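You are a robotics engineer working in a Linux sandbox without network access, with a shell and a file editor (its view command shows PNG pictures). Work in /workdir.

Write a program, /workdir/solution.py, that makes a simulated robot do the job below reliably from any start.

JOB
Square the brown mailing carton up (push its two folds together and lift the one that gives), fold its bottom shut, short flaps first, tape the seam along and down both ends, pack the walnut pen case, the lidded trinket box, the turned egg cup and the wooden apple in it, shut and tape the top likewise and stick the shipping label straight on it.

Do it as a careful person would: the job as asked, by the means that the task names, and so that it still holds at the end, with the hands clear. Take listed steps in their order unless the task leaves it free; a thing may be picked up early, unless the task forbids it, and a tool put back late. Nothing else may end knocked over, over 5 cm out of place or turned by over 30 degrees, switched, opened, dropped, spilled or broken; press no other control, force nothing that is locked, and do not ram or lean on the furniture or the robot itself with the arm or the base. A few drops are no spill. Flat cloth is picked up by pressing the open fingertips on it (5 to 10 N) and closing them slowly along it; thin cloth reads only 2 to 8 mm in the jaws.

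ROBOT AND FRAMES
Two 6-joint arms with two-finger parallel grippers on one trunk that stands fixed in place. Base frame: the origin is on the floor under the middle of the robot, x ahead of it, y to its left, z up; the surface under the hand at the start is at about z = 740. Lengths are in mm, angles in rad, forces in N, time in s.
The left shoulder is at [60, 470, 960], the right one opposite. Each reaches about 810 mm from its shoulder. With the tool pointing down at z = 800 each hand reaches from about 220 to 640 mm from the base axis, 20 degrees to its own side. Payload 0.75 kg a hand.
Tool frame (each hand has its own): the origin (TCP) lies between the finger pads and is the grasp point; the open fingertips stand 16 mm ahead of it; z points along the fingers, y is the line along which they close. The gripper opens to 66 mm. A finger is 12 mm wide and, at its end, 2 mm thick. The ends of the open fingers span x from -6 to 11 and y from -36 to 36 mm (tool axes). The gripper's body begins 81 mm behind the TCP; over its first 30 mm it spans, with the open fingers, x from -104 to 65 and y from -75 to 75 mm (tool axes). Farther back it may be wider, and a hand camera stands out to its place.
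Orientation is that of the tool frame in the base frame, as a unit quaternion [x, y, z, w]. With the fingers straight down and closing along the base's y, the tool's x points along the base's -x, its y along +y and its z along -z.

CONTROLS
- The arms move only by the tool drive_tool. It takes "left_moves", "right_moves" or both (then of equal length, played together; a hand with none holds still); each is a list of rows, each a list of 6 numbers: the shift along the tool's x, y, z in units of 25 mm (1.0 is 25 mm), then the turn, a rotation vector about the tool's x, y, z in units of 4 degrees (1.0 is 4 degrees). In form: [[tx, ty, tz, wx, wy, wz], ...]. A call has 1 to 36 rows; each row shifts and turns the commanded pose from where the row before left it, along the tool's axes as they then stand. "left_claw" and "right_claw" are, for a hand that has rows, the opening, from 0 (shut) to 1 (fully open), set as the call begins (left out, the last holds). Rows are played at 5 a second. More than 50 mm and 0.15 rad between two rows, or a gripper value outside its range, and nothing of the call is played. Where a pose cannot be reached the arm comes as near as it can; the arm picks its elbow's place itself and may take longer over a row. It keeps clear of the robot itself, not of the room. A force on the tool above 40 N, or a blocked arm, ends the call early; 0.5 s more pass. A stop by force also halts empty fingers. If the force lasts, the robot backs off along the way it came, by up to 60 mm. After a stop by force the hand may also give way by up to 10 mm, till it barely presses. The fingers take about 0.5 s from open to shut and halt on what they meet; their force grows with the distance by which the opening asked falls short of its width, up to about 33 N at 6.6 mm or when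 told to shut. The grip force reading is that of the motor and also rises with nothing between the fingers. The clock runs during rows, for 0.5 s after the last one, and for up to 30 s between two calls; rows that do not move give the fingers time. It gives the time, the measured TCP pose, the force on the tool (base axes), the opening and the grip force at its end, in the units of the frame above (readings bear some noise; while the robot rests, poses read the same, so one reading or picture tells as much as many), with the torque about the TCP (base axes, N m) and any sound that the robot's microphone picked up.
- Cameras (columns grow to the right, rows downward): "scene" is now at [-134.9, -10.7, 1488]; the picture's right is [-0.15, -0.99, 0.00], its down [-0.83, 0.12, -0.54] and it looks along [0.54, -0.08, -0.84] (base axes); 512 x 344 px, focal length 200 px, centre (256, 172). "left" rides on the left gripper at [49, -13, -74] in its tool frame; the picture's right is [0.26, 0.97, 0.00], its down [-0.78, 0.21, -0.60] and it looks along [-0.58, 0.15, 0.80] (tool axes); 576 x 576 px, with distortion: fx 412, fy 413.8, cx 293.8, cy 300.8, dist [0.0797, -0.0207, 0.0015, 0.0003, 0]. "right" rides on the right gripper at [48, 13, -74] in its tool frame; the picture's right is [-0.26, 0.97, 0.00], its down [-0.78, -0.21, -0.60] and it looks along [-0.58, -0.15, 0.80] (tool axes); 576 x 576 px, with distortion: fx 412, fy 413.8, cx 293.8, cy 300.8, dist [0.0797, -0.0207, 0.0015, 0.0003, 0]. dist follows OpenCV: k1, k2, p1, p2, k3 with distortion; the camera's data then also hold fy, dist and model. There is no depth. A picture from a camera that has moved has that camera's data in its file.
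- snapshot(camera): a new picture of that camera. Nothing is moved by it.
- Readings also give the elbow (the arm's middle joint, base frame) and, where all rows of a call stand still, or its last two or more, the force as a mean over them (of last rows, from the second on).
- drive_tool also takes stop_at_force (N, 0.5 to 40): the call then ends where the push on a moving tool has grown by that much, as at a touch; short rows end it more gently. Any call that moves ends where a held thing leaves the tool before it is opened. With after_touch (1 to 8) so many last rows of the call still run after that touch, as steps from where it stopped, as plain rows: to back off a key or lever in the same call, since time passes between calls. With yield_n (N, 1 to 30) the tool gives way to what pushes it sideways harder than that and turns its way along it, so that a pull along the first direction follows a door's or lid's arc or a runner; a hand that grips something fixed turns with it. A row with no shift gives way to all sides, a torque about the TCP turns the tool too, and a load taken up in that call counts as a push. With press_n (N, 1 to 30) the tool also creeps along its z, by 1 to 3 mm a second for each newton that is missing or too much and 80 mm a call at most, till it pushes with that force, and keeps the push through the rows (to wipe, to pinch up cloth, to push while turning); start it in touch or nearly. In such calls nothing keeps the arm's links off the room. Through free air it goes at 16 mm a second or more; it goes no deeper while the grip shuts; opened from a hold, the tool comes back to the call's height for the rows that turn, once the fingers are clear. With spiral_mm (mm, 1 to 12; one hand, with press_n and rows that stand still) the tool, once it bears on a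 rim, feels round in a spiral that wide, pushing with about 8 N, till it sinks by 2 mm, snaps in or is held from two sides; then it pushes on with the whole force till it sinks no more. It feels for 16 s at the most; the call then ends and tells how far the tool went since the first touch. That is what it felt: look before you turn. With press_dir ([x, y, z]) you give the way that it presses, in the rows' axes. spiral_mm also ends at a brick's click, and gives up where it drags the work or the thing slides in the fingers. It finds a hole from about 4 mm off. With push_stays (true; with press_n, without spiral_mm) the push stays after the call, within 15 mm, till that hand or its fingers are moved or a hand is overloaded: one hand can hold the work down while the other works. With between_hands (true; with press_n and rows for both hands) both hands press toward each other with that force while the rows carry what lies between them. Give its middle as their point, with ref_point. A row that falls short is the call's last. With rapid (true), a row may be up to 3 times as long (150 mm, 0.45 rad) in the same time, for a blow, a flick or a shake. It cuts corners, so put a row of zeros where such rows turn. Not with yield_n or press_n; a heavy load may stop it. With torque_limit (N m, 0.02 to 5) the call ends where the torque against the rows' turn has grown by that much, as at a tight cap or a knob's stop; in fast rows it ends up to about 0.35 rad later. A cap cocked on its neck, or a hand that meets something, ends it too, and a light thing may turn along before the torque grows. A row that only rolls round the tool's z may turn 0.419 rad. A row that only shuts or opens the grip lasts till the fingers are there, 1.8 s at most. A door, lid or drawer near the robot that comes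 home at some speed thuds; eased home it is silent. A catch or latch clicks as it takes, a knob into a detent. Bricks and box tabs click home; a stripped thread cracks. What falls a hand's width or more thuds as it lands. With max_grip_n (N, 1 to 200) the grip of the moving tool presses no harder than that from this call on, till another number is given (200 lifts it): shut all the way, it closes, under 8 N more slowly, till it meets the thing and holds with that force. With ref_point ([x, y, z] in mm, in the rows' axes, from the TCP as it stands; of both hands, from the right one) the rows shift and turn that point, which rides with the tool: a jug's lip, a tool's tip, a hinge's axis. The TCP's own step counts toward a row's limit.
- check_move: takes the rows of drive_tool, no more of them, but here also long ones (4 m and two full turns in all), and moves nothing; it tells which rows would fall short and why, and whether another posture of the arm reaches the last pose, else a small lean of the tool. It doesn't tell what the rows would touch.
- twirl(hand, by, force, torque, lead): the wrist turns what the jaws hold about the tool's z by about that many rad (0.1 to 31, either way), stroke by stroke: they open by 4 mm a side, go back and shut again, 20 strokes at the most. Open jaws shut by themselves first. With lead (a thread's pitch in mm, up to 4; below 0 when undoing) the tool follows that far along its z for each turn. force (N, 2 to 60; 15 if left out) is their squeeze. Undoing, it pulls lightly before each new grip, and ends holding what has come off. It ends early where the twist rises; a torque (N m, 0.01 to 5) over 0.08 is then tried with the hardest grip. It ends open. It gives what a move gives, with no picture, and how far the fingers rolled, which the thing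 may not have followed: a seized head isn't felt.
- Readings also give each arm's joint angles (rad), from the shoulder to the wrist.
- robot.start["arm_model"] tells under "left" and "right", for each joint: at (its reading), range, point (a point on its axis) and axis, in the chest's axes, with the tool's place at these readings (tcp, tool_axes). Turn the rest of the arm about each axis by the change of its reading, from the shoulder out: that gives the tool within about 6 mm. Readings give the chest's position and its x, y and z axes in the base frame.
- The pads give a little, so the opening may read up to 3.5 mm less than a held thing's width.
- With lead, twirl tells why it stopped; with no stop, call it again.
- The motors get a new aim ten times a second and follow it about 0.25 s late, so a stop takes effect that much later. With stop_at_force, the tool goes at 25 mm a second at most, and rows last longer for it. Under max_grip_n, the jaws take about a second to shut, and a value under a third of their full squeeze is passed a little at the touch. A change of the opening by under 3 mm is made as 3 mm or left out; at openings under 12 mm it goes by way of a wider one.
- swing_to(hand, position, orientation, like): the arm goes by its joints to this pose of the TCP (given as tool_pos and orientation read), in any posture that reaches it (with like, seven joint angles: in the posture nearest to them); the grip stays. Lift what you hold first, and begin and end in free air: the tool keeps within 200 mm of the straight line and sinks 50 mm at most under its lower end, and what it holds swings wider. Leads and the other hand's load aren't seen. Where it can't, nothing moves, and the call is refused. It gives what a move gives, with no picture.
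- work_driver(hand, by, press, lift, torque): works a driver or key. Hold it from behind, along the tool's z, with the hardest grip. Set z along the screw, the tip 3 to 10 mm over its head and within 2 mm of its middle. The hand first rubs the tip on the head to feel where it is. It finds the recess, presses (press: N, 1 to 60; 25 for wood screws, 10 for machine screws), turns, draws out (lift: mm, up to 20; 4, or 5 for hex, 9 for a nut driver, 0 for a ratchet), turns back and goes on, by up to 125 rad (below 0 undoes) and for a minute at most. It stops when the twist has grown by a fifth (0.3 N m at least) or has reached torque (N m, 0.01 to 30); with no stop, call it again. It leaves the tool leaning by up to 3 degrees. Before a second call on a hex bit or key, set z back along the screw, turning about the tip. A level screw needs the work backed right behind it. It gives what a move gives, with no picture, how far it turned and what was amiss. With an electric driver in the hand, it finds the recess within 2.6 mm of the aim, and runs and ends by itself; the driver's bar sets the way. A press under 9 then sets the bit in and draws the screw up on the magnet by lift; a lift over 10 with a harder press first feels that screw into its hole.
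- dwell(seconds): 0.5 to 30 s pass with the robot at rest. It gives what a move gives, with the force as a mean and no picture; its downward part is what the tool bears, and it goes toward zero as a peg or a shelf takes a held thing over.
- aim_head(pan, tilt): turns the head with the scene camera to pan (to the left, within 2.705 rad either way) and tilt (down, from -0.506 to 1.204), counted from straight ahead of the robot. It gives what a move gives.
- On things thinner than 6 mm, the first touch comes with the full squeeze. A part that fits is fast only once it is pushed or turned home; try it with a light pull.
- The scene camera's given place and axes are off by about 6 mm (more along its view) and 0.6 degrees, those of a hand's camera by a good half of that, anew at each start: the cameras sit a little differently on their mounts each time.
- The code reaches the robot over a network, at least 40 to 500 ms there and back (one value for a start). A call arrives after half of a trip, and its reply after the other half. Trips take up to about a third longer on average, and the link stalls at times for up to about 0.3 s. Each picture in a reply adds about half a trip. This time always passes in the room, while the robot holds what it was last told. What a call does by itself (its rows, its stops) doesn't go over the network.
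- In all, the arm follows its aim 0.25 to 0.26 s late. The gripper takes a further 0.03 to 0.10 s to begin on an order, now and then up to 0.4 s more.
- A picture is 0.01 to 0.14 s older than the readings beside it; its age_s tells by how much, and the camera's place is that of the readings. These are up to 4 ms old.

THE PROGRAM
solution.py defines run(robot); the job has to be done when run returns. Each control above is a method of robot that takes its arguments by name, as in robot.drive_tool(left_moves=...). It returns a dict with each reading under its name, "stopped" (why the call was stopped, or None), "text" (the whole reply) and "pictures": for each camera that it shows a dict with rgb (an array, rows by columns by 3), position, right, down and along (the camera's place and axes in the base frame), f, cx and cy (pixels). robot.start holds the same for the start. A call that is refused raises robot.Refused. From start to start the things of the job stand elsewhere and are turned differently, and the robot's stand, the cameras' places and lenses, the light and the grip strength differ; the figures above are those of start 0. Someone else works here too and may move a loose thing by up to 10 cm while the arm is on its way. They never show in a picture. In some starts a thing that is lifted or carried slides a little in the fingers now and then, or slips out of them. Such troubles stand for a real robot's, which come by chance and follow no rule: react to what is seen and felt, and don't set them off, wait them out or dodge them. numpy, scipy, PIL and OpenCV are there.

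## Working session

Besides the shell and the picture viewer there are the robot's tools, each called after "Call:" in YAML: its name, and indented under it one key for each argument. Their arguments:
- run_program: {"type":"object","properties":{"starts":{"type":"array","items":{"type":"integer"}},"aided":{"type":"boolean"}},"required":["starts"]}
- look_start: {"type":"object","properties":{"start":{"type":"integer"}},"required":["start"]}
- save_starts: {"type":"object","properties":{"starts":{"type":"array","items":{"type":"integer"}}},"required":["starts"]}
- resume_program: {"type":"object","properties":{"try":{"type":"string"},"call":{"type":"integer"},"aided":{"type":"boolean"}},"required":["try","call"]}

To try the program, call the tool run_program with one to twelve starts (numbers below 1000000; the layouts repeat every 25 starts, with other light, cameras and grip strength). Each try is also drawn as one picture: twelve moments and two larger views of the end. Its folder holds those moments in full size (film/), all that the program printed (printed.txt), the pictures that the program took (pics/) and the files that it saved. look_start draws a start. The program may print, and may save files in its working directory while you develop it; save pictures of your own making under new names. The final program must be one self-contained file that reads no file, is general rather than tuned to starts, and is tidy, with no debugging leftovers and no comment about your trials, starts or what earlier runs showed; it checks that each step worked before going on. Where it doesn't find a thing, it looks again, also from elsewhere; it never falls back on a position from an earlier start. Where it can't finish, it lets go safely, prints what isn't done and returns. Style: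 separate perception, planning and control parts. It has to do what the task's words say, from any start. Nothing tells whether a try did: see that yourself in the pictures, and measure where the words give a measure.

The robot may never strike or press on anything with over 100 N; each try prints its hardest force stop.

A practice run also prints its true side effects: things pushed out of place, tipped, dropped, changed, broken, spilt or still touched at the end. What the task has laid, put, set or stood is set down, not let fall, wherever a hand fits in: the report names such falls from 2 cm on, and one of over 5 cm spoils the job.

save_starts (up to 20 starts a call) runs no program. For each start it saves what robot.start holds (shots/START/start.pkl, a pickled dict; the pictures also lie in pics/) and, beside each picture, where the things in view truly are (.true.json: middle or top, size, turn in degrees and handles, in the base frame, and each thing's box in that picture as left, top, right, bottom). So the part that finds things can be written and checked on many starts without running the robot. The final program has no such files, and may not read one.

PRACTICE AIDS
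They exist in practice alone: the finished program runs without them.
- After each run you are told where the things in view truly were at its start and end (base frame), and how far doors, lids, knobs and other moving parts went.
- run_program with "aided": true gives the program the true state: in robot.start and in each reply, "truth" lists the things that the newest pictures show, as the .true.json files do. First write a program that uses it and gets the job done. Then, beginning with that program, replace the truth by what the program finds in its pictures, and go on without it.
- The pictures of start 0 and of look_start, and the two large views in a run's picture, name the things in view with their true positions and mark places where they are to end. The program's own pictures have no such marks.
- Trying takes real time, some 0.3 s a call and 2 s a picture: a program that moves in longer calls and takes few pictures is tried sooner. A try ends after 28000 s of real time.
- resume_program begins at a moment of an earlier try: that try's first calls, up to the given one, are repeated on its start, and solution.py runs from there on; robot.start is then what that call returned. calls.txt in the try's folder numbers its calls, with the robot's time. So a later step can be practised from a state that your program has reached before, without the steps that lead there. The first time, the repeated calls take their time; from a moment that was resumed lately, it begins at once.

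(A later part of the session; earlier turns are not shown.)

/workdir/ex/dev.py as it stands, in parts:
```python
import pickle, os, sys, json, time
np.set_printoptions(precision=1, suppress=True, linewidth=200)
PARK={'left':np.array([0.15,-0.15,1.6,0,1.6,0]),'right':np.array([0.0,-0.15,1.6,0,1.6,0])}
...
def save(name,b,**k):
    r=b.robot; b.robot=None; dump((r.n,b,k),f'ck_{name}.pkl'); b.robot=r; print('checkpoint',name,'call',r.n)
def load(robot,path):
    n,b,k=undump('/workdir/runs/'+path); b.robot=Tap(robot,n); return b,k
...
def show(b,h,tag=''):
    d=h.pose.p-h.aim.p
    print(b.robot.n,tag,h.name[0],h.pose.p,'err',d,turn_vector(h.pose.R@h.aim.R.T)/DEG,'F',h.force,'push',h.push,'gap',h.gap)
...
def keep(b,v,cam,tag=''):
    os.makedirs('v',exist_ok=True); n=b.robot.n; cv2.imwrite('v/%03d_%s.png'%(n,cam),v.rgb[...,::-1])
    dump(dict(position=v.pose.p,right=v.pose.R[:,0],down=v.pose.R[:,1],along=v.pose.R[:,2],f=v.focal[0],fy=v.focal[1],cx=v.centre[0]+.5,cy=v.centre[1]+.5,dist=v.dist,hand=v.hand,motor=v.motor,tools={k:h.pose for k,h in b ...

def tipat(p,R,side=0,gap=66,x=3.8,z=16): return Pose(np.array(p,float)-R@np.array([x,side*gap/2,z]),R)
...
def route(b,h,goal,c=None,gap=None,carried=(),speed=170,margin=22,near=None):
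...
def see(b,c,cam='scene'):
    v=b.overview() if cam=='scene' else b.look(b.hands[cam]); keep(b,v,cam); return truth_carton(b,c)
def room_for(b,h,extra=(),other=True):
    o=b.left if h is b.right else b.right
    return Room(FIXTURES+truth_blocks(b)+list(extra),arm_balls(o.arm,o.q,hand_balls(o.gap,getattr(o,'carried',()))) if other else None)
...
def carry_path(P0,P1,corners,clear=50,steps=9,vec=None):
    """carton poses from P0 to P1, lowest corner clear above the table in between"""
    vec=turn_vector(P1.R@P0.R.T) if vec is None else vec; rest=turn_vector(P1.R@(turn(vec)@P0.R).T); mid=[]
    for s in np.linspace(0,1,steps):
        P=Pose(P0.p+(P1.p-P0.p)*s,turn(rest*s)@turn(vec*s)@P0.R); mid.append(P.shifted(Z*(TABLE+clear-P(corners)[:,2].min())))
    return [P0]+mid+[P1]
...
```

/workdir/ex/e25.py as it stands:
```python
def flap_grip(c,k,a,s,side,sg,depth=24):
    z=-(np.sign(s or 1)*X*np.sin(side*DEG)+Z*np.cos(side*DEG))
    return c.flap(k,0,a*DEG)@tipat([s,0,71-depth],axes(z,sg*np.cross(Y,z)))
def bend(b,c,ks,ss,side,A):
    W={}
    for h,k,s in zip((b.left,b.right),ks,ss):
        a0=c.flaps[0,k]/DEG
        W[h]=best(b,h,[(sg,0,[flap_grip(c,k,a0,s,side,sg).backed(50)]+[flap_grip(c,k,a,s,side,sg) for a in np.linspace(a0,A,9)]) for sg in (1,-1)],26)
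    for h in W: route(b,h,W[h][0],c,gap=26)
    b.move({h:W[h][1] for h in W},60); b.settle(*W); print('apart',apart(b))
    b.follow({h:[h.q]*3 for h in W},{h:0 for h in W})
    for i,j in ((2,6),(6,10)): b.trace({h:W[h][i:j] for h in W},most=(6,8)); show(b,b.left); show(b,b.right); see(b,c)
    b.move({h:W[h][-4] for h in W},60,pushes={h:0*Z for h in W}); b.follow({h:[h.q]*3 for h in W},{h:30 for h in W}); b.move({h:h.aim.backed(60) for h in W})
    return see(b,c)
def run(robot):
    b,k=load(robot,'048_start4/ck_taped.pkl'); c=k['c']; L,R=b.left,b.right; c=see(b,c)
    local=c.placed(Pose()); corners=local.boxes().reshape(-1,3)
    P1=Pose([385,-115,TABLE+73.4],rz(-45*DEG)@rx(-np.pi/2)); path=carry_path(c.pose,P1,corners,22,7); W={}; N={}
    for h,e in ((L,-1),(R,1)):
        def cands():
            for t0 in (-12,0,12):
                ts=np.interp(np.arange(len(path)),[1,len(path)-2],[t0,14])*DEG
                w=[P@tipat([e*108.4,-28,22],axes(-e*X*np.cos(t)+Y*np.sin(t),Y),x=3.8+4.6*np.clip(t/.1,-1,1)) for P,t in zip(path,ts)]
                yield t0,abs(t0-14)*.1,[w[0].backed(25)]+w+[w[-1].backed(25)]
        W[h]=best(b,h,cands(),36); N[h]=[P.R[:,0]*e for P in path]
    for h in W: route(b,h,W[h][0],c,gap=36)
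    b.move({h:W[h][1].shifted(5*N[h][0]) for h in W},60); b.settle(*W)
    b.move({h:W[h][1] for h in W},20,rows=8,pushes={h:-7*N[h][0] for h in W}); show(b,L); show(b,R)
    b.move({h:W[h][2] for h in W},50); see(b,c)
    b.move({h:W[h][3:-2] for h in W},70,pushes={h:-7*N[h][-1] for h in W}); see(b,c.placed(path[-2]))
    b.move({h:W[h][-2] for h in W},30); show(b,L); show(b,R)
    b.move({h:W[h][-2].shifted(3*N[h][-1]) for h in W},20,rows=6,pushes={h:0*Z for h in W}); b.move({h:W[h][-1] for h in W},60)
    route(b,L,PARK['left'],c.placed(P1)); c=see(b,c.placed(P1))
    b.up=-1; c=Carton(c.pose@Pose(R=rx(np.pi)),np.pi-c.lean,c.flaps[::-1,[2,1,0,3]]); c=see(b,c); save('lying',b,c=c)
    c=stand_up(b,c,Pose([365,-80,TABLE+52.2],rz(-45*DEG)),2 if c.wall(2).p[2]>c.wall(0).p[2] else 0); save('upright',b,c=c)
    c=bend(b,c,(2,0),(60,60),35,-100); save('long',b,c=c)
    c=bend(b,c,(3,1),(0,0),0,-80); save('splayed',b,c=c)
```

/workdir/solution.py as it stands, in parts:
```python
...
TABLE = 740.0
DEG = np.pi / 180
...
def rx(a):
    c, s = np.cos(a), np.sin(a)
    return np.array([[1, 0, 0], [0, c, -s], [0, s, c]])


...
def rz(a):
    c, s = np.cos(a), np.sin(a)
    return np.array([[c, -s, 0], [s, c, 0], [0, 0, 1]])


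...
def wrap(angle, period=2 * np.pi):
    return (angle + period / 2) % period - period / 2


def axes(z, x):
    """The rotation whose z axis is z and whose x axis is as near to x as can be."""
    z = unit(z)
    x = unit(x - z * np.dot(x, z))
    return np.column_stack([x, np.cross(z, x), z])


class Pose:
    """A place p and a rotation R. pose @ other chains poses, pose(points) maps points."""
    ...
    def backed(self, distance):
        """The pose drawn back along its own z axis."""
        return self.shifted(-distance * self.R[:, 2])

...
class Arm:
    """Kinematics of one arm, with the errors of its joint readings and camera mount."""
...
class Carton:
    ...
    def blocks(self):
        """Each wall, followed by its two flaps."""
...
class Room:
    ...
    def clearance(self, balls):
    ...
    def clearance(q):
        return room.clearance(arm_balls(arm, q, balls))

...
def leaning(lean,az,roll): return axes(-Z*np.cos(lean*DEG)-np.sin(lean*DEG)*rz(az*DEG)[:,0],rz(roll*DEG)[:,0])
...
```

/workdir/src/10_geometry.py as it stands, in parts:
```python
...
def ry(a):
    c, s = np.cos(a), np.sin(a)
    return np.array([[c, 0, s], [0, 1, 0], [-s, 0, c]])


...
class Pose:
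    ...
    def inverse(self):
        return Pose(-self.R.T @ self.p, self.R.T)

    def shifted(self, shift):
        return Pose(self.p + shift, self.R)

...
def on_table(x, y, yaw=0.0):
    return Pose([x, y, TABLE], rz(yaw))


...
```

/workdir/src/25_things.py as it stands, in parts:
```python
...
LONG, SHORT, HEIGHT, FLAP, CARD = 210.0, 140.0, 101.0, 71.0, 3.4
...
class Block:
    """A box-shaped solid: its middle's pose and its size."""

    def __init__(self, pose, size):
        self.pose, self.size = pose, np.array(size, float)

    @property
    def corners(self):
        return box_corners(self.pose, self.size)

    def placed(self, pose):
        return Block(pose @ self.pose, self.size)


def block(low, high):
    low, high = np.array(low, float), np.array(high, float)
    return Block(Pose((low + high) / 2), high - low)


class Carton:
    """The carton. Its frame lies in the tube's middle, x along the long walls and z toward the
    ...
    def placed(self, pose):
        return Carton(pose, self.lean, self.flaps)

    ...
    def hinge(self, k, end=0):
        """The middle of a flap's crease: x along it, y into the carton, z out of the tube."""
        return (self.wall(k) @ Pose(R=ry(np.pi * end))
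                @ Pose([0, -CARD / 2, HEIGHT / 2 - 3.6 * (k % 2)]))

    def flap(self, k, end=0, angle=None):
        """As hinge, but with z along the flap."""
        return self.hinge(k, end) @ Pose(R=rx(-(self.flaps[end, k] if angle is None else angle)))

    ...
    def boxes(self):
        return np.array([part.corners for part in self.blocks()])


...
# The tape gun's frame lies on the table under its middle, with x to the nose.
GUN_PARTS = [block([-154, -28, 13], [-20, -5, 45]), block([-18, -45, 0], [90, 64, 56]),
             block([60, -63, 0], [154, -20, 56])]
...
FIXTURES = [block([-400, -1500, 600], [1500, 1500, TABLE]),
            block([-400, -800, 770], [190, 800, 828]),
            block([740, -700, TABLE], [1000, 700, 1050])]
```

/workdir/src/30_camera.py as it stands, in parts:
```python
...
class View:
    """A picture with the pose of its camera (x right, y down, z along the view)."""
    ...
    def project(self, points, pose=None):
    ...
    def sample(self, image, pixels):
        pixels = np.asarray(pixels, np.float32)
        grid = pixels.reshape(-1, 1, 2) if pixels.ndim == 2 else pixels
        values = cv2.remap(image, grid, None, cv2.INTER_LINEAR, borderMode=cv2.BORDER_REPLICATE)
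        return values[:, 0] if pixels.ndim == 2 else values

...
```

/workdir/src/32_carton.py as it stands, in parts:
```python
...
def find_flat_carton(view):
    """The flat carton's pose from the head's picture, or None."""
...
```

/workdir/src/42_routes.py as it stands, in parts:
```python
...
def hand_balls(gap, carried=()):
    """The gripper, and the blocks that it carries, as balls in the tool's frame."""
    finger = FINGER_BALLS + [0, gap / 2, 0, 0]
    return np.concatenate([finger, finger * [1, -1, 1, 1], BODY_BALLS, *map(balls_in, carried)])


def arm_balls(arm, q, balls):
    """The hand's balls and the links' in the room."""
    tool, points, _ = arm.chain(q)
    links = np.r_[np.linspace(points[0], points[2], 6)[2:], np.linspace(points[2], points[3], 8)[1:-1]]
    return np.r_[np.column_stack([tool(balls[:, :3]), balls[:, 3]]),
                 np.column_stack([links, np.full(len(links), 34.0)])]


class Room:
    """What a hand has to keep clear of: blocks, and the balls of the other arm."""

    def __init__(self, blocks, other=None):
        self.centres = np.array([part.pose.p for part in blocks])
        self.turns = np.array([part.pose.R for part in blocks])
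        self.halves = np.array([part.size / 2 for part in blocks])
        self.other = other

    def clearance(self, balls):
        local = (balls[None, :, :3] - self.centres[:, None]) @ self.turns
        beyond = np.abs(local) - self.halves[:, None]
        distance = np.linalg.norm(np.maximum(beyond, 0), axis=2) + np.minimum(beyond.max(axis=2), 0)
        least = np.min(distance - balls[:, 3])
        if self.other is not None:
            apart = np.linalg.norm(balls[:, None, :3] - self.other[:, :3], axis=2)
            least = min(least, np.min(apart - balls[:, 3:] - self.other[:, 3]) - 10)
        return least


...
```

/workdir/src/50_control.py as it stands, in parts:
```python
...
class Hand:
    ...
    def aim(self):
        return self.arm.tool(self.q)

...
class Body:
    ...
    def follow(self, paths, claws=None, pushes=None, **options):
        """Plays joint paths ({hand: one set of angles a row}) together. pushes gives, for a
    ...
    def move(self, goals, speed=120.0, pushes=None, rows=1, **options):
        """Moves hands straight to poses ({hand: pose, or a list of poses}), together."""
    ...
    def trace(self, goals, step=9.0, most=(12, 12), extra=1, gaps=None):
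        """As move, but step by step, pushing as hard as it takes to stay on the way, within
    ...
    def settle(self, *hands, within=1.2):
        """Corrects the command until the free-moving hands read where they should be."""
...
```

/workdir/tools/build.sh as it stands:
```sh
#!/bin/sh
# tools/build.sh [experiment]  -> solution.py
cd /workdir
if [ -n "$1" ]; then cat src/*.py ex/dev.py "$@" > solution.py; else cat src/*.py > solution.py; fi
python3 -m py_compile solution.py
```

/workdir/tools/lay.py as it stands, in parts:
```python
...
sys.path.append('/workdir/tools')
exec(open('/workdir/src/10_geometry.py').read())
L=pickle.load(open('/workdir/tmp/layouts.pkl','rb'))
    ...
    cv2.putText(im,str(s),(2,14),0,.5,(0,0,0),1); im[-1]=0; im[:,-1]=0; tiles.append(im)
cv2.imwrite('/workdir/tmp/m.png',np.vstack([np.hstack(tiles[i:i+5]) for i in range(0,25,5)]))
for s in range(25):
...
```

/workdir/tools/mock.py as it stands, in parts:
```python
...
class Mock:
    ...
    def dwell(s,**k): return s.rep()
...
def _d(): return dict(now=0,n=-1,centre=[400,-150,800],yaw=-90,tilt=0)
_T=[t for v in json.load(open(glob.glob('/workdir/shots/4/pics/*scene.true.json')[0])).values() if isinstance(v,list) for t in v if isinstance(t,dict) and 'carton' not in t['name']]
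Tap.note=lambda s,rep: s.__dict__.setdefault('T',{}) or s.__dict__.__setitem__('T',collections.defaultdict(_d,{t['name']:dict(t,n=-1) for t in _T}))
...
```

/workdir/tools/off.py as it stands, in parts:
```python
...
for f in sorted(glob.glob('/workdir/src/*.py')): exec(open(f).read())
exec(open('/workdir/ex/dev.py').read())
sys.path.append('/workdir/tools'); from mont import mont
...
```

```bash
cd /workdir && python3 - <<'E'
s=open('/workdir/src/42_routes.py').read()
s=s.rstrip('\n')+'''


class Way:
    """Tool poses that an arm is to pass. start holds the joint angles for the first one, and
    room the least distance (mm) on the way from an obstacle or from the end of the arm's reach."""

    def __init__(self, arm, poses, balls, room, detail=None):
        self.poses, self.detail, self.start, self.room, self.balls = poses, detail, None, -1000.0, []
        path = [arm.joints(poses[0])]
        for pose in poses[1:]:
            path.append(None if path[-1] is None else arm.joints(pose, path[-1]))
        if any(q is None for q in path):
            return
        path = np.array(path)
        flipped = path * [1, 1, 1, 1, -1, 1]
        flipped[:, [3, 5]] = wrap(flipped[:, [3, 5]] + np.pi)
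        for joints, penalty in ((path, 0), (flipped, 12)):
            steady = len(joints) < 2 or np.abs(np.diff(joints, axis=0)).max() < 1.2
            spare = min(200 * min(map(arm.spare, joints)), 200 * (np.abs(joints[:, 4]).min() - 0.15), 60)
            if steady and min(spare, 25) - penalty > min(self.room, 25):
                self.start, self.room = joints[0], spare
        if self.room > -10:
            self.balls = [arm_balls(arm, q, balls) for q in path]
            self.room = min(self.room, *map(room.clearance, self.balls))

    def __getitem__(self, index):
        return self.poses[index]

    def gap_to(self, other):
        """The least distance to another way, passed in step with this one."""
        return min(ball_gap(a, b) for a, b in zip(self.balls, other.balls))


def best_way(arm, options, balls, room, enough=25.0):
    """Of options (cost, poses, detail), the way with the most room for its cost, or None."""
    best, top = None, -np.inf
    for cost, poses, detail in options:
        if enough - cost > top:
            way = Way(arm, poses, balls, room, detail)
            if min(way.room, enough) - cost > top:
                best, top = way, min(way.room, enough) - cost
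    return best


'''
s=s.replace('''            apart = np.linalg.norm(balls[:, None, :3] - self.other[:, :3], axis=2)
            least = min(least, np.min(apart - balls[:, 3:] - self.other[:, 3]) - 10)
''','''            least = min(least, ball_gap(balls, self.other) - 10)
''').replace('''class Room:''','''def ball_gap(some, others):
    apart = np.linalg.norm(some[:, None, :3] - others[:, :3], axis=2)
    return np.min(apart - some[:, 3:] - others[:, 3])


class Room:''').replace('''        self.other = other
''','''        self.rounding = np.array([[part.rounding] for part in blocks])
        self.other = other
''').replace('''        distance = np.linalg.norm(np.maximum(beyond, 0), axis=2) + np.minimum(beyond.max(axis=2), 0)
''','''        x, y, z = beyond[..., 0] + self.rounding, beyond[..., 1] + self.rounding, beyond[..., 2]
        side = np.hypot(np.maximum(x, 0), np.maximum(y, 0)) + np.minimum(np.maximum(x, y), 0) - self.rounding
        distance = np.hypot(np.maximum(side, 0), np.maximum(z, 0)) + np.minimum(np.maximum(side, z), 0)
''')
open('/workdir/src/42_routes.py','w').write(s)
s=open('/workdir/src/25_things.py').read()
s=s.replace('''    """A box-shaped solid: its middle's pose and its size."""

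    def __init__(self, pose, size):
        self.pose, self.size = pose, np.array(size, float)
''','''    """A box-shaped solid: its middle's pose, its size and the radius of its upright edges."""

    def __init__(self, pose, size, rounding=0.0):
        self.pose, self.size, self.rounding = pose, np.array(size, float), rounding
''').replace("Block(pose @ self.pose, self.size)","Block(pose @ self.pose, self.size, self.rounding)").replace('''def block(low, high):''','''def block(low, high, rounding=0.0):''').replace("high - low)\n","high - low, rounding)\n",1)
s=s.replace("block([-18, -45, 0], [90, 64, 56])","block([-19, -46, 0], [91, 64, 56], 54)")
open('/workdir/src/25_things.py','w').write(s)
s=open('/workdir/ex/dev.py').read()
s=s.replace("import pickle, os","Block.rounding=0.\nimport pickle, os")
open('/workdir/ex/dev.py','w').write(s)
E
tools/build.sh ex/e25.py; cat > /tmp/t.py <<'E'
exec(open('/workdir/solution.py').read())
L,R=Arm('left'),Arm('right'); fl=np.zeros((2,4)); fl[0]=np.pi/2
room=Room(FIXTURES+[block([250,60,740],[700,400,783]),block([540,-400,740],[700,400,783])]); balls=hand_balls(36); t0_=time.time()
for cx,cy in ((365,-80),(365,-40)):
  c=Carton(Pose([cx,cy,861.5],rz(-45*DEG)),flaps=fl); corners=c.placed(Pose()).boxes().reshape(-1,3); res=[]
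  for yaw,sy,sz in itertools.product((-45,-60,-80),(0,-15,-28),(10,22)):
    P1=Pose([cx+20,cy-25,TABLE+73.4],rz(yaw*DEG)@rx(-np.pi/2)); path=carry_path(c.pose,P1,corners,22,5); out=[]
    for arm,e in ((L,-1),(R,1)):
        def cands():
            for a,t0,t1 in itertools.product(range(0,360,45),(-14,0,14),(-14,0,14)):
                ts=np.interp(np.arange(len(path)),[1,len(path)-2],[t0,t1])*DEG; d=rx(a*DEG)@Y
                w=[P@tipat([e*108.4,sy,sz],axes(-e*X*np.cos(t)+d*np.sin(t),d),x=3.8+4.6*np.clip(t/.1,-1,1)) for P,t in zip(path,ts)]
                yield abs(t0-t1)*.1,[w[0].backed(25)]+w+[w[-1].backed(25)],(a,t0,t1)
        out.append(best_way(arm,cands(),balls,room))
    res.append((min(w.room for w in out),yaw,sy,sz,[(round(w.room),w.detail,int(np.sign(w.start[4]))) for w in out]))
  print(cx,cy); [print(' ',r[1:]) for r in sorted(res,key=lambda r:-r[0])[:7]]
print(time.time()-t0_)
E
python3 /tmp/t.py
```

```text
365 -80
  (-60, -28, 10, [(-8, (225, 14, -14), 1), (19, (270, 0, -14), 1)])
  (-45, -28, 10, [(-2, (315, 14, 14), -1), (-8, (225, -14, -14), 1)])
  (-45, -28, 22, [(10, (315, 14, 14), -1), (-8, (225, -14, -14), 1)])
  (-60, -28, 22, [(-8, (225, 0, -14), 1), (21, (90, -14, 14), 1)])
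  (-80, -28, 10, [(-8, (225, 14, -14), -1), (24, (180, -14, -14), 1)])
  (-80, -28, 22, [(-8, (225, 0, -14), -1), (28, (135, -14, -14), 1)])
  (-80, 0, 10, [(-8, (0, -14, 14), -1), (10, (315, 14, 14), -1)])
365 -40
  (-45, -28, 10, [(-2, (315, 14, 14), -1), (-8, (225, -14, -14), 1)])
  (-60, -28, 10, [(-8, (225, 14, -14), 1), (19, (270, 14, -14), 1)])
  (-80, -28, 22, [(-8, (225, 0, -14), -1), (28, (135, -14, -14), 1)])
  (-45, -28, 22, [(10, (315, 14, 14), -1), (-8, (225, -14, -14), 1)])
  (-80, -28, 10, [(-8, (225, 14, -14), -1), (24, (180, -14, -14), 1)])
  (-60, -28, 22, [(-8, (225, 0, -14), 1), (21, (90, -14, 14), 1)])
  (-80, 0, 22, [(-8, (0, -14, 14), -1), (12, (315, 14, 14), 1)])
8.117592573165894
```

```bash
cd /workdir && sed -i 's/for yaw,sy,sz in itertools.product((-45,-60,-80),(0,-15,-28),(10,22)):/for yaw,sy,sz,dy in itertools.product((-52,-65,-80),(-15,-28),(22,30),(-25,-75)):/; s/P1=Pose(\[cx+20,cy-25,/P1=Pose([cx+25,cy+dy,/; s/range(0,360,45)/range(0,360,30)/; s/yaw,sy,sz,\[/yaw,sy,sz,dy,[/; s/for cx,cy in ((365,-80),(365,-40))/for cx,cy in ((365,-70),(385,-70))/' /tmp/t.py && python3 /tmp/t.py
```

```text
365 -70
  (-52, -15, 30, -25, [(4, (30, -14, 14), 1), (6, (60, 14, 14), 1)])
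  (-80, -15, 30, -25, [(4, (30, -14, 14), -1), (17, (210, -14, -14), 1)])
  (-65, -15, 30, -75, [(4, (30, -14, 14), -1), (14, (60, -14, 14), 1)])
  (-80, -15, 30, -75, [(4, (30, -14, 14), -1), (17, (210, -14, -14), 1)])
  (-65, -15, 30, -25, [(4, (30, -14, 14), -1), (12, (330, 14, 14), -1)])
  (-52, -28, 30, -25, [(4, (30, -14, 14), 1), (12, (60, 0, 14), 1)])
  (-65, -28, 30, -25, [(4, (30, -14, 14), -1), (26, (60, -14, 14), 1)])
385 -70
  (-65, -28, 30, -25, [(6, (30, -14, 14), -1), (10, (90, -14, 14), 1)])
  (-65, -28, 30, -75, [(6, (30, -14, 14), -1), (10, (90, -14, 14), 1)])
  (-80, -28, 30, -25, [(6, (30, -14, 14), -1), (21, (90, -14, 0), 1)])
  (-80, -28, 30, -75, [(6, (30, -14, 14), -1), (21, (180, -14, -14), 1)])
  (-65, -15, 30, -25, [(5, (0, -14, 14), -1), (6, (330, 14, 14), -1)])
  (-80, -15, 30, -25, [(5, (0, -14, 14), -1), (15, (180, -14, -14), 1)])
  (-80, -15, 30, -75, [(5, (0, -14, 14), -1), (15, (180, -14, -14), 1)])
16.294837951660156
```

```bash
cd /workdir && python3 - <<'E'
s=open('/workdir/ex/e25.py').read()
a=s.index("    P1=Pose([385"); z=s.index("    b.move({h:W[h][1].shifted(5")
s=s[:a]+'''    P1=Pose([390,-130,TABLE+73.4],rz(-68*DEG)@rx(-np.pi/2)); path=carry_path(c.pose,P1,corners,22,7); W={}; N={}
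    for h,e in ((L,-1),(R,1)):
        def cands():
            for a,t0,t1 in itertools.product(range(0,360,30),(-14,0,14),(-14,0,14)):
                ts=np.interp(np.arange(len(path)),[1,len(path)-2],[t0,t1])*DEG; d=rx(a*DEG)@Y
                w=[P@tipat([e*108.4,-24,26],axes(-e*X*np.cos(t)+d*np.sin(t),d),x=3.8+4.6*np.clip(t/.1,-1,1)) for P,t in zip(path,ts)]
                yield abs(t0-t1)*.1,[w[0].backed(25)]+w+[w[-1].backed(25)],(a,t0,t1)
        W[h]=best_way(h.arm,cands(),hand_balls(36),room_for(b,h,(),False)); N[h]=[P.R[:,0]*e for P in path]; print(W[h].room,W[h].detail,W[h].start)
    for h in W: route(b,h,W[h].start,c,gap=36)
'''+s[z:]
open('/workdir/ex/e25.py','w').write(s)
E
tools/build.sh ex/e25.py && python3 tools/mock.py | tail -22
```

```text
6.101444636551697 (270, 14, 14) [ 1.5  0.5  2.1  0.9 -0.9 -0.5]
29.455368355497285 (120, -14, -14) [0.2 0.9 1.1 1.1 1.9 0.4]
checkpoint lying call 313
right best 14 -1
checkpoint upright call 331
left best -2 -1
right best -1 1
goal clearance left -25
apart 148.19900932758756
checkpoint long call 363
left best -41 1
right best -0 -1Traceback (most recent call last):
  File "/workdir/tools/mock.py", line 55, in <module>
    m=Mock(); run(m); print('mock ok, time',m.t)
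              ~~~^^^
  File "<string>", line 1348, in run
  File "<string>", line 1320, in bend
  File "<string>", line 1145, in route
Failed: unreachable [ 437.8 -158.1  952.1] [0.7 0.5 1.2 0.  1.4 3. ]
```

```bash
cd /workdir && ls runs/012_start4/pics | head -8; ls runs | tr '\n' ' ' | cut -c1-400; cat > /tmp/t.py <<'E'
import glob,json,pickle,os
for f in ('10_geometry','20_arm','25_things','30_camera'): exec(open(f'/workdir/src/{f}.py').read())
best={}
for j in glob.glob('/workdir/shots/*/pics/*.true.json')+glob.glob('/workdir/runs/*/pics/*.true.json'):
    if 'scene' in j: continue
    T=[t for v in json.load(open(j)).values() if isinstance(v,list) for t in v if isinstance(t,dict)]
    cam=json.load(open(j.replace('.true','')))
    for t in T:
        if t['name'].split()[-1] in('case','box','cup','apple') and 'box' in t and min(t['box'])>0 and max(t['box'])<576 and t['box'][3]<330:
            d=np.array(t['centre'])-cam['position']; el=np.arcsin(-d[2]/np.linalg.norm(d))
            best.setdefault(t['name'],[]).append((el,np.linalg.norm(d),j,t['box']))
rows=[]
for n,v in best.items():
    v.sort(); print(n,len(v),[(round(a/DEG),round(b)) for a,b,_,_ in v[:4]]); r=[]
    for el,d,j,bx in v[:3]+sorted(v,key=lambda t:t[1])[:2]:
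        im=cv2.imread(j.replace('.true.json','.png')); cx,cy=(bx[0]+bx[2])/2,(bx[1]+bx[3])/2; s=int(max(bx[2]-bx[0],bx[3]-bx[1])*1.05)
        r.append(cv2.resize(cv2.getRectSubPix(im,(s,s),(cx,cy)),(170,170),interpolation=cv2.INTER_CUBIC))
    rows.append(np.hstack(r))
cv2.imwrite('/workdir/tmp/m.png',(255*(np.vstack(rows)/255)**.7).astype(np.uint8))
E
python3 /tmp/t.py
```

```text
000_left.json
000_left.png
000_right.json
000_right.png
000_scene.json
000_scene.png
003_scene.json
003_scene.png
002_start1 004_start4 005_start19 005_start2 005_start44 006_start4 007_start4 008_start4 009_start4 010_start4 011_start4 012_start4 013_start4 014_start4 015_start4 016_start4 017_start4 018_start4 019_start4 020_start4 021_start4 022_start4 023_start4 024_start4 025_start4 026_start4 027_start4 028_start4 029_start4 030_start4 031_start4 032_start4 033_start4 034_start4 035_start4 036_start4 03
turned egg cup 16 [(49, 442), (50, 477), (56, 394), (62, 430)]
lidded trinket box 11 [(52, 389), (53, 479), (62, 342), (63, 428)]
wooden apple 19 [(54, 425), (55, 352), (59, 352), (61, 397)]
walnut pen case 4 [(48, 531), (51, 389), (56, 444), (58, 366)]
```

View /workdir/tmp/m.png

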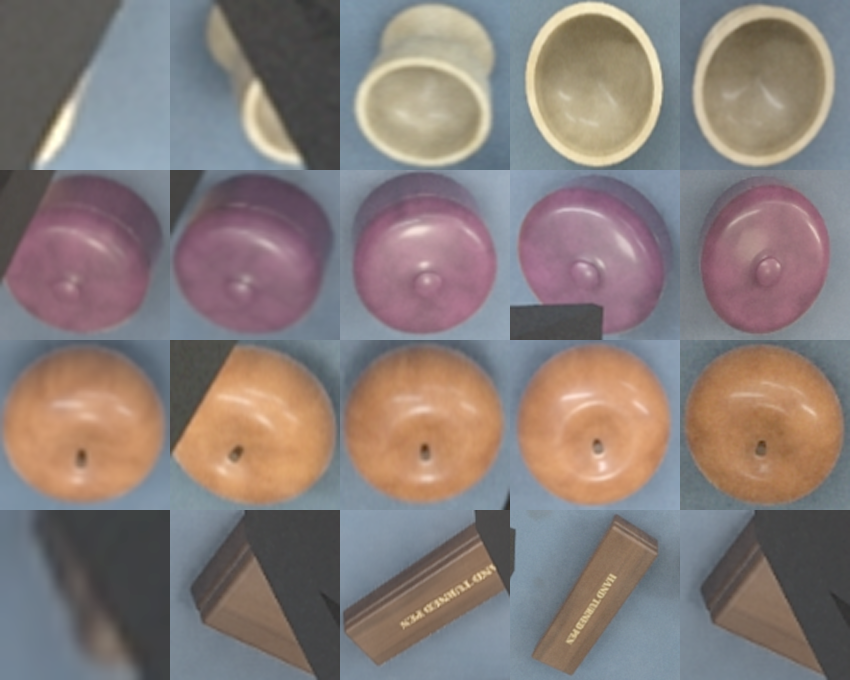

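```bash
cd /workdir && cat > /tmp/t.py <<'E'
exec(open('/workdir/solution.py').read())
FL=-45.3
IT={'pen':((144,40,26),0,10),'cup':((44,44,42),22,26),'box':((52,52,43),26,17),'app':((54,54,41),27,14)}
pats={'A':[('pen',0,-22),('cup',0,34),('box',58,36),('app',-58,36)],
      'A2':[('pen',0,-30),('cup',0,18),('box',52,36),('app',-52,36)],
      'B':[('pen',29,-20),('cup',46,36),('app',-20,36),('box',-73,-10)],
      'C':[('pen',0,-34),('box',46,37),('app',-46,37),('cup',0,12)]}
for lo,sh in ((35,0),(50,0),(65,0),(35,35),(50,35),(50,50),(65,50)):
  fl=np.zeros((2,4)); fl[1]=np.pi/2; fl[0]=-np.array([lo,sh,lo,sh])*DEG; c=Carton(Pose(),flaps=fl); B=[p for i,p in enumerate(c.blocks()) if i%3!=2]; line=''
  for pn,pat in pats.items():
    put=[]; out=[]
    for n,x,y in pat:
        size,r,g=IT[n]; room=Room(B+put); balls=hand_balls(size[1]+6); top=(-99,)
        for roll in (range(0,360,15) if r else (0,180)):
            for le,az in [(0,0)]+list(itertools.product((7,14),range(0,360,45))):
                P=tipat([x,y,FL+g+4],leaning(le,az,roll)); s=min(room.clearance(np.c_[P.shifted(Z*d)(balls[:,:3]),balls[:,3]]) for d in (0,))
                if s-le*.15>top[0]: top=(s-le*.15,round(s),le)
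        out.append('%d/%d'%top[1:]); put.append(Block(Pose([x,y,FL+size[2]/2]),size,r))
    line+='  %s %-24s'%(pn,' '.join(out))
  print(lo,sh,line)
E
python3 /tmp/t.py
```

```text
35 0   A -2/14 14/14 -9/14 -9/14   A2 -3/14 11/14 -4/14 -4/14   B 2/7 -1/14 0/14 -4/0       C -7/14 -4/14 -4/14 2/7   
50 0   A -1/7 18/14 -9/14 -9/14    A2 -3/14 19/7 -4/14 -4/14    B 4/7 -1/14 0/14 -4/0       C -7/14 -1/14 -1/14 2/7   
65 0   A -1/7 17/7 -9/14 -9/14     A2 -3/14 22/7 -4/14 -4/14    B 4/7 1/14 2/14 -4/0        C -7/14 -1/14 -1/14 2/7   
35 35   A 0/7 14/14 -5/14 -6/14     A2 -2/14 12/14 -3/14 -3/14   B 2/7 2/7 0/14 -2/14        C -2/14 -2/14 -3/14 2/0   
50 35   A 2/7 18/14 -5/14 -6/14     A2 -2/14 19/7 -3/14 -3/14    B 4/7 11/14 0/14 0/14       C -2/14 10/14 8/14 2/0    
50 50   A 2/7 18/14 -5/14 -6/14     A2 -2/14 19/7 -3/14 -3/14    B 4/7 11/14 0/14 3/7        C -2/14 10/14 8/14 2/0    
65 50   A 2/7 17/7 -5/14 -6/14      A2 -2/14 22/7 -3/14 -3/14    B 4/7 14/14 1/7 3/7         C -2/14 10/14 8/14 2/0    
```

```bash
cd /workdir && python3 - <<'E'
s=open('/tmp/t.py').read()
a=s.index("pats="); z=s.index("for lo,sh")
s=s[:a]+"""pats={'D':[('pen',0,-17),('app',-35,36),('cup',31,33),('box',0,-18,26)],
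 'D2':[('pen',0,-20),('app',-36,34),('cup',30,30),('box',0,-20,26)],
 'D3':[('pen',0,-17),('cup',12,34),('app',-56,36),('box',0,-18,26)]}
"""+s[z:]
s=s.replace("((35,0),(50,0),(65,0),(35,35),(50,35),(50,50),(65,50))","((25,0),(35,0),(45,0),(55,0),(65,0))").replace("for n,x,y in pat:","for n,x,y,*z in pat:\n        z=sum(z)").replace("FL+g+4","FL+g+4+z").replace("FL+size[2]/2","FL+size[2]/2+z")
s=s.replace("out.append('%d/%d'%top[1:])","out.append('%d/%d,%d,%d'%top[1:])").replace("round(s),le)","round(s),le,az,roll)").replace("%-24s","%-56s")
open('/tmp/t.py','w').write(s)
E
python3 /tmp/t.py
```

```text
25 0   D -5/7,45,0 -5/14,315,60 -2/7,270,60 11/7,90,75             D2 -4/14,45,0 -3/14,45,90 -1/7,270,60 12/14,90,90            D3 -5/7,45,0 3/14,270,285 -8/14,315,120 12/14,90,45        
35 0   D -1/7,45,0 -3/14,315,60 3/14,225,120 20/7,90,90            D2 -3/7,45,0 -1/14,315,60 4/14,225,120 19/7,90,90            D3 -1/7,45,0 13/14,270,270 -8/14,315,120 20/7,90,90        
45 0   D 3/7,45,0 2/14,315,270 3/14,225,120 21/7,90,90             D2 1/7,45,0 4/14,315,270 4/14,225,120 21/7,90,90             D3 3/7,45,0 13/14,270,270 -8/14,315,120 21/7,90,90         
55 0   D 3/7,45,0 9/14,315,270 3/14,225,120 21/0,0,270             D2 1/7,135,180 8/14,315,270 4/14,225,120 21/0,0,270          D3 3/7,45,0 13/7,270,90 -8/14,315,120 21/0,0,270           
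65 0   D 3/7,45,0 9/14,315,270 3/14,225,120 21/0,0,270             D2 1/7,135,180 8/14,315,270 4/14,225,120 21/0,0,270          D3 3/7,45,0 18/14,225,90 -7/14,0,105 21/0,0,270            
```

```bash
cd /workdir
python3 - <<'E'
s=open('/workdir/ex/e25.py').read()
a=s.index("def bend"); z=s.index("def run")
s=s[:a]+'''def unsplay(b,c,A):
    W={}
    for h,k in zip((b.left,b.right),(2,0)):
        a0=c.flaps[0,k]/DEG
        W[h]=best_way(h.arm,[(0,[flap_grip(c,k,a0,s,side,sg).backed(50)]+[flap_grip(c,k,a,s,side,sg) for a in np.linspace(a0,A,9)],(sg,s,side)) for sg in (1,-1) for s in (50,) for side in (30,)],hand_balls(26),room_for(b,h,[p for i,p in enumerate(c.blocks()) if i!=3*k+1],False)); print(W[h].room,W[h].detail)
    print('gap',W[b.left].gap_to(W[b.right]))
    for h in W: route(b,h,W[h].start,c,gap=26)
    b.move({h:W[h][1] for h in W},60); b.settle(*W)
    b.follow({h:[h.q]*3 for h in W},{h:0 for h in W})
    for i,j in ((2,6),(6,10)): b.trace({h:W[h][i:j] for h in W},most=(6,8)); show(b,b.left); show(b,b.right); see(b,c)
    b.move({h:W[h][-3] for h in W},60,pushes={h:0*Z for h in W}); b.follow({h:[h.q]*3 for h in W},{h:30 for h in W}); b.move({h:h.aim.backed(60) for h in W})
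    return see(b,c)
def splay(b,c,T):
    W={}; A=np.linspace(22,T,9)
    for h,k,s in ((b.left,2,45),(b.right,0,-45)):
        def cands():
            for side in (0,10,20):
                Rm=c.hinge(k).R@ry(side*np.sign(s)*DEG)@rx(20*DEG)@axes(-Z,Y); w=[]
                for a in A:
                    F=c.flap(k,0,a*DEG); w.append(tipat(F([s,CARD/2,55])+F.R[:,1]*4.6*abs(F.R[:,1]@Rm[:,0]),Rm))
                yield side*.2,[w[0].shifted(45*Z)]+w,side
        W[h]=best_way(h.arm,cands(),hand_balls(0),room_for(b,h,[p for i,p in enumerate(c.blocks()) if i!=3*k+1],False)); print(W[h].room,W[h].detail)
    print('gap',W[b.left].gap_to(W[b.right]))
    for h in W: route(b,h,W[h].start,c,gap=0)
    b.move({h:W[h][1] for h in W},60)
    for i,j in ((2,6),(6,10)): b.trace({h:W[h][i:j] for h in W},most=(6,10)); show(b,b.left); show(b,b.right); see(b,c)
    b.move({h:[W[h][6],W[h][5].shifted(50*Z)] for h in W},60,pushes={h:0*Z for h in W})
    return see(b,c)
'''+s[z:s.index("    c=bend(b,c,(2,0)")]+'''    route(b,R,PARK['right'],c); c=splay(b,c,-100); b.robot.dwell(seconds=20); c=see(b,c); save('splayed',b,c=c)
    if c.flaps[0,0]==0: c.flaps[0,::2]=-.9
    c=unsplay(b,c,10); save('unsplayed',b,c=c)
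'''
open('/workdir/ex/e25.py','w').write(s)
E
tools/build.sh ex/e25.py && python3 tools/mock.py | tail -12
```

```text
checkpoint lying call 313
right best 14 -1
checkpoint upright call 331
32.49947175671339 0
37.56075947941884 0
gap 30.12962617566434
checkpoint splayed call 357
9.287653169586466 (-1, 50, 30)
10.082825412712147 (-1, 50, 30)
gap 48.57365286400534
checkpoint unsplayed call 375
mock ok, time 121.10000000000014
```

Call:
resume_program:
  try: "048_start4"
  call: 290
  aided: true

```text
start 4: the program ran to its end; ended at 683 s after 90 calls; force stops 0; side effects: none; picture: runs/050_start4/film.png
truly, at the start (base frame, mm): brown mailing carton middle [405.0, -150.0, 742.0], turned -90.0 degrees; walnut pen case middle [667.0, -227.0, 753.0], turned -71.0 degrees; brown mailing carton inside top [360.0, -150.0, 813.0], turned -90.0 degrees; lidded trinket box middle [514.0, 12.0, 761.0], turned -66.0 degrees; turned egg cup middle [420.0, 12.0, 761.0], turned 89.0 degrees; wooden apple middle [360.0, 170.0, 760.0], turned -154.0 degrees; shipping label middle [598.0, 80.0, 815.0], turned -90.0 degrees; brown mailing carton front bottom flap middle [319.0, -150.0, 742.0], turned to 0.0 degrees (shut 90.0, open 0.0); brown mailing carton back bottom flap middle [319.0, -290.0, 751.0], turned to 0.0 degrees (shut 90.0, open 0.0); brown mailing carton back wall middle [405.0, -290.0, 751.0], turned to 178.0 degrees (shut 90.0, open 0.0); brown mailing carton left bottom flap middle [323.0, -115.0, 748.0], turned to 0.0 degrees (shut 90.0, open 0.0); brown mailing carton left wall middle [405.0, -115.0, 748.0], turned to 2.0 degrees (shut 90.0, open 0.0); brown mailing carton front top flap middle [491.0, -150.0, 742.0], turned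 to 0.0 degrees (shut 90.0, open 0.0); brown mailing carton back top flap middle [491.0, -290.0, 751.0], turned to 0.0 degrees (shut 90.0, open 0.0); brown mailing carton left top flap middle [487.0, -115.0, 748.0], turned to 0.0 degrees (shut 90.0, open 0.0); red tape gun middle [434.0, -526.0, 769.0], turned 10.0 degrees
truly, at the end (base frame, mm): brown mailing carton middle [404.0, -32.0, 792.0], turned -47.0 degrees; walnut pen case middle [667.0, -227.0, 753.0], turned -71.0 degrees; brown mailing carton inside top [352.0, -81.0, 748.0], turned -47.0 degrees; lidded trinket box middle [517.0, 31.0, 761.0], turned -61.0 degrees; turned egg cup middle [424.0, 37.0, 761.0], turned 88.0 degrees; wooden apple middle [360.0, 170.0, 760.0], turned -154.0 degrees; shipping label middle [598.0, 80.0, 815.0], turned -90.0 degrees; brown mailing carton left top flap middle [279.0, -4.0, 875.0], turned to 1.2 degrees (shut 90.0, open 0.0); brown mailing carton front top flap middle [408.0, -29.0, 878.0], turned to -7.6 degrees (shut 90.0, open 0.0); brown mailing carton back top flap middle [295.0, -134.0, 878.0], turned to -8.3 degrees (shut 90.0, open 0.0); brown mailing carton right top flap middle [424.0, -160.0, 875.0], turned to 0.0 degrees (shut 90.0, open 0.0); brown mailing carton left wall middle [279.0, -3.0, 792.0], turned to 89.9 degrees (shut 90.0, open 0.0); brown mailing carton right wall middle [424.0, -160.0, 792.0], turned to 89.9 degrees (shut 90.0, open 0.0); brown mailing carton back wall middle [299.0, -130.0, 792.0], turned to 90.1 degrees (shut 90.0, open 0.0); brown mailing carton left bottom flap middle [303.0, -29.0, 745.0], turned to 89.7 degrees (shut 90.0, open 0.0); brown mailing carton right bottom flap middle [400.0, -133.0, 745.0], turned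 to 89.7 degrees (shut 90.0, open 0.0)
truly, parts that move: brown mailing carton front bottom flap turns from 90 (shut) to 0 (open) degrees: 0 at the start, 0 to 90.3 on the way, 90.1 at the end; brown mailing carton back bottom flap turns from 90 (shut) to 0 (open) degrees: 0 at the start, 0 to 90.3 on the way, 90.1 at the end; brown mailing carton back wall turns from 90 (shut) to 0 (open) degrees: 178 at the start, 90.1 to 178 on the way, 90.1 at the end; brown mailing carton left bottom flap turns from 90 (shut) to 0 (open) degrees: 0 at the start, 0 to 90 on the way, 89.7 at the end; brown mailing carton left wall turns from 90 (shut) to 0 (open) degrees: 2 at the start, 2 to 89.9 on the way, 89.9 at the end; brown mailing carton front top flap turns from 90 (shut) to 0 (open) degrees: 0 at the start, -100.2 to 10.8 on the way, -7.6 at the end; brown mailing carton back top flap turns from 90 (shut) to 0 (open) degrees: 0 at the start, -101.8 to 10.3 on the way, -8.3 at the end; brown mailing carton left top flap turns from 90 (shut) to 0 (open) degrees: 0 at the start, 0 to 1.2 on the way, 1.2 at the end
 389.4 -130.   813.5] x [ 35.6 -93.4   0.3] z [93.4 35.6 -0.2] lean 89.8 [[90, 90, 90, 90], [1, 0, 1, 1]] miss 0.6 7
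310 carton [ 389.4 -130.   813.5] x [ 35.6 -93.4   0.3] z [-93.5 -35.6   0.2] lean 90.2 [[1, 0, 1, 1], [90, 90, 90, 90]] miss 0.6 7
checkpoint lying call 310
right best 14 -1
326 carton [364.6 -77.6 792.4] x [ 69.5 -71.9   0.2] z [ -0.1   0.2 100. ] lean 90.2 [[1, 0, 1, 1], [90, 90, 90, 90]] miss 0.6 10
checkpoint upright call 326
33.224749940947895 0
37.56075947941877 0
gap 30.129626175664328
338  l [420.6  38.1 898.8] err [ 8.   6.1 -4.3] [-0.2  0.3  1.3] F [-1.2 -3.1  5.3] push [4.9 2.3 7.1] gap 0.0
338  r [ 253.1 -122.1  903.7] err [-0.8  0.1  0.5] [ 0.5 -0.3  0.1] F [5.3 6.3 0. ] push [-2.4  0.6  1.6] gap 0.0
339 carton [358.8 -80.7 792.3] x [ 68.5 -72.8   0.1] z [ -0.1  -0.  100. ] lean 90.2 [[-37, 0, -52, 1], [90, 90, 90, 90]] miss 0.8 10
347  l [431.8  50.7 847.9] err [ 1.4  1.6 -1.5] [-0.1  0.5  0.6] F [-0.6 -2.2  5. ] push [1.2 2.6 6.5] gap 0.0
347  r [ 235.  -139.   849.4] err [-1.1  0.4 -0.2] [ 0.3 -0.4  0.5] F [-0.7  3.2  5. ] push [ 2.7  1.6 -2.2] gap 0.0
348 carton [358.5 -80.  792.5] x [ 69.6 -71.8   0.3] z [ -0.2   0.2 100. ] lean 90.2 [[-102, 0, -100, 1], [90, 90, 90, 90]] miss 0.8 10
350 carton [359.9 -79.6 792.4] x [ 69.7 -71.7   0. ] z [ -0.   0. 100.] lean 90.2 [[-55, 0, -54, 1], [90, 90, 90, 90]] miss 0.7 10
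352 carton [359.9 -79.6 792.4] x [ 69.7 -71.7   0. ] z [ -0.   0. 100.] lean 90.2 [[-55, 0, -54, 1], [90, 90, 90, 90]] miss 0.7 10
checkpoint splayed call 352
9.287653169586122 (-1, 50, 30)
10.082825412712108 (-1, 50, 30)
gap 48.573652864005325
368  l [392.4  27.1 899.4] err [ 2.5  1.  -1.6] [ 0.  -0.2  0.1] F [-0.6  2.4 -3.4] push [ 0.8 -2.2  4.9] gap 2.3
368  r [ 331.3 -186.6  900.5] err [ 1.8 -1.  -0.4] [-0.1  0.1 -0.3] F [-2.9 -4.8  6.6] push [0.2 2.6 0.9] gap 2.3
369 carton [360.9 -80.3 792.4] x [ 69.3 -72.1   0. ] z [ -0.1  -0.  100. ] lean 90.2 [[-23, 0, -22, 1], [90, 90, 90, 90]] miss 0.6 10
375  l [365.8   2.9 903.7] err [ 0.6  0.7 -1. ] [ 0.5 -0.5 -0.4] F [-1.7  9.3  0.8] push [-1.4 -2.5  8. ] gap 2.3
375  r [ 354.9 -162.2  904.1] err [ 0.4 -0.8 -0.6] [ 0.1  0.4 -0.4] F [ 0.  -7.   4.8] push [-0.9  4.9  2.6] gap 2.3
376 carton [359.6 -79.7 792.7] x [ 69.3 -72.1   0.1] z [ -0.3  -0.2 100. ] lean 90.1 [[10, 0, 11, 1], [90, 90, 90, 90]] miss 0.6 10
380 carton [358.2 -79.6 792.2] x [ 68.9 -72.5  -0.1] z [ -0.1  -0.1 100. ] lean 90.1 [[-8, 0, -8, 1], [90, 90, 90, 90]] miss 0.6 10
checkpoint unsplayed call 380
```

```bash
cd /workdir
cat > /tmp/t.py <<'E'
import glob,json,pickle,os
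for f in ('10_geometry','20_arm','25_things','30_camera','32_carton'): exec(open(f'/workdir/src/{f}.py').read())
np.set_printoptions(precision=2,suppress=True,linewidth=200)
L=pickle.load(open('/workdir/tmp/layouts.pkl','rb')); D={}
for s in range(25):
    st=pickle.load(open(f'/workdir/shots/{s}/start.pkl','rb')); v=View(st['pictures']['scene']); c,yaw,T=L[s]; P=Pose(c,rz(yaw))
    f=find_flat_carton(v)
    if f is None: print('no carton',s); continue
    W=f@P.inverse()
    def col(pts):
        px=v.project(W(pts)); a=v.sample(v.smooth,px); return np.median(a,axis=0)
    g=np.array([[x,y,0] for x in(-1,0,1) for y in(-1,0,1)])*1.
    card=col(P(g*[90,70,0]+[70,0,8])); D.setdefault('card',[]).append(card)
    S={'blue':P(g*[60,4,0]+[100,142,0]),'grey':np.array([340,c[1]+520,740])+g*20}
    for n,z in (('walnut pen case',26),('lidded trinket box',30),('turned egg cup',36),('wooden apple',30),('shipping label',0)):
        t=T[n]; S[n.split()[-1]]=Pose(t['centre'],rz(t['yaw']*DEG))(g*([45,8,0] if 'pen' in n else 9)+[0,0,z-t['size'][2]/2])
    if 'red tape gun' in T:
        t=T['red tape gun']; G=on_table(*t['centre'][:2],t['yaw']*DEG); S['handle']=G(g*[40,2,0]+[-90,-17,43]); S['hub']=G(g*12+[36,9.5,53]); S['roll']=G([[36+46*np.cos(a),9.5+46*np.sin(a),53] for a in range(7)])
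    for n,p in S.items(): D.setdefault(n,[]).append(col(p)/card)
for n,a in D.items():
    a=np.log(np.array(a)); u=np.c_[a[:,0]-a[:,2],a[:,1]-(a[:,0]+a[:,2])/2,a.mean(1)]
    print('%-7s'%n,'warm',np.percentile(u[:,0],[0,15,50,85,100]),'green',np.percentile(u[:,1],[0,15,50,85,100]),'bright',np.percentile(u[:,2],[0,15,50,85,100]))
E
python3 /tmp/t.py
```

```text
card    warm [0.49 0.55 0.61 0.65 0.7 ] green [0.03 0.05 0.07 0.08 0.09] bright [4.59 4.69 4.8  4.92 5.06]
blue    warm [-0.93 -0.88 -0.84 -0.71 -0.6 ] green [-0.07 -0.06 -0.05 -0.04  0.  ] bright [-0.2  -0.15 -0.11 -0.07 -0.03]
grey    warm [-0.56 -0.55 -0.54 -0.53 -0.51] green [-0.06 -0.06 -0.05 -0.05 -0.03] bright [0.07 0.11 0.15 0.18 0.33]
case    warm [-0.5  -0.2  -0.09 -0.05 -0.01] green [-0.11 -0.08 -0.06 -0.04 -0.02] bright [-0.64 -0.47 -0.42 -0.35 -0.3 ]
box     warm [-0.42 -0.41 -0.39 -0.38 -0.37] green [-0.4  -0.38 -0.36 -0.34 -0.32] bright [-0.39 -0.34 -0.26 -0.2  -0.1 ]
cup     warm [-0.34 -0.23 -0.21 -0.19 -0.14] green [-0.03 -0.01  0.    0.01  0.01] bright [-0.76  0.    0.09  0.16  0.23]
apple   warm [0.2  0.23 0.26 0.29 0.32] green [-0.11 -0.09 -0.07 -0.07 -0.06] bright [-0.14 -0.11 -0.02  0.01  0.04]
label   warm [-0.68 -0.57 -0.51 -0.46 -0.43] green [-0.08 -0.06 -0.05 -0.04 -0.02] bright [-1.16 -1.04  0.18  0.67  0.72]
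handle  warm [0.34 0.35 0.46 0.52 0.56] green [-0.53 -0.51 -0.49 -0.46 -0.44] bright [-0.61 -0.48 -0.4  -0.35 -0.34]
hub     warm [0.63 0.65 0.68 0.69 0.7 ] green [-0.54 -0.53 -0.51 -0.5  -0.49] bright [-0.57 -0.55 -0.49 -0.45 -0.4 ]
roll    warm [0.41 0.43 0.48 0.63 0.66] green [-0.03  0.02  0.04  0.07  0.13] bright [-0.44 -0.31 -0.27 -0.23 -0.19]
```

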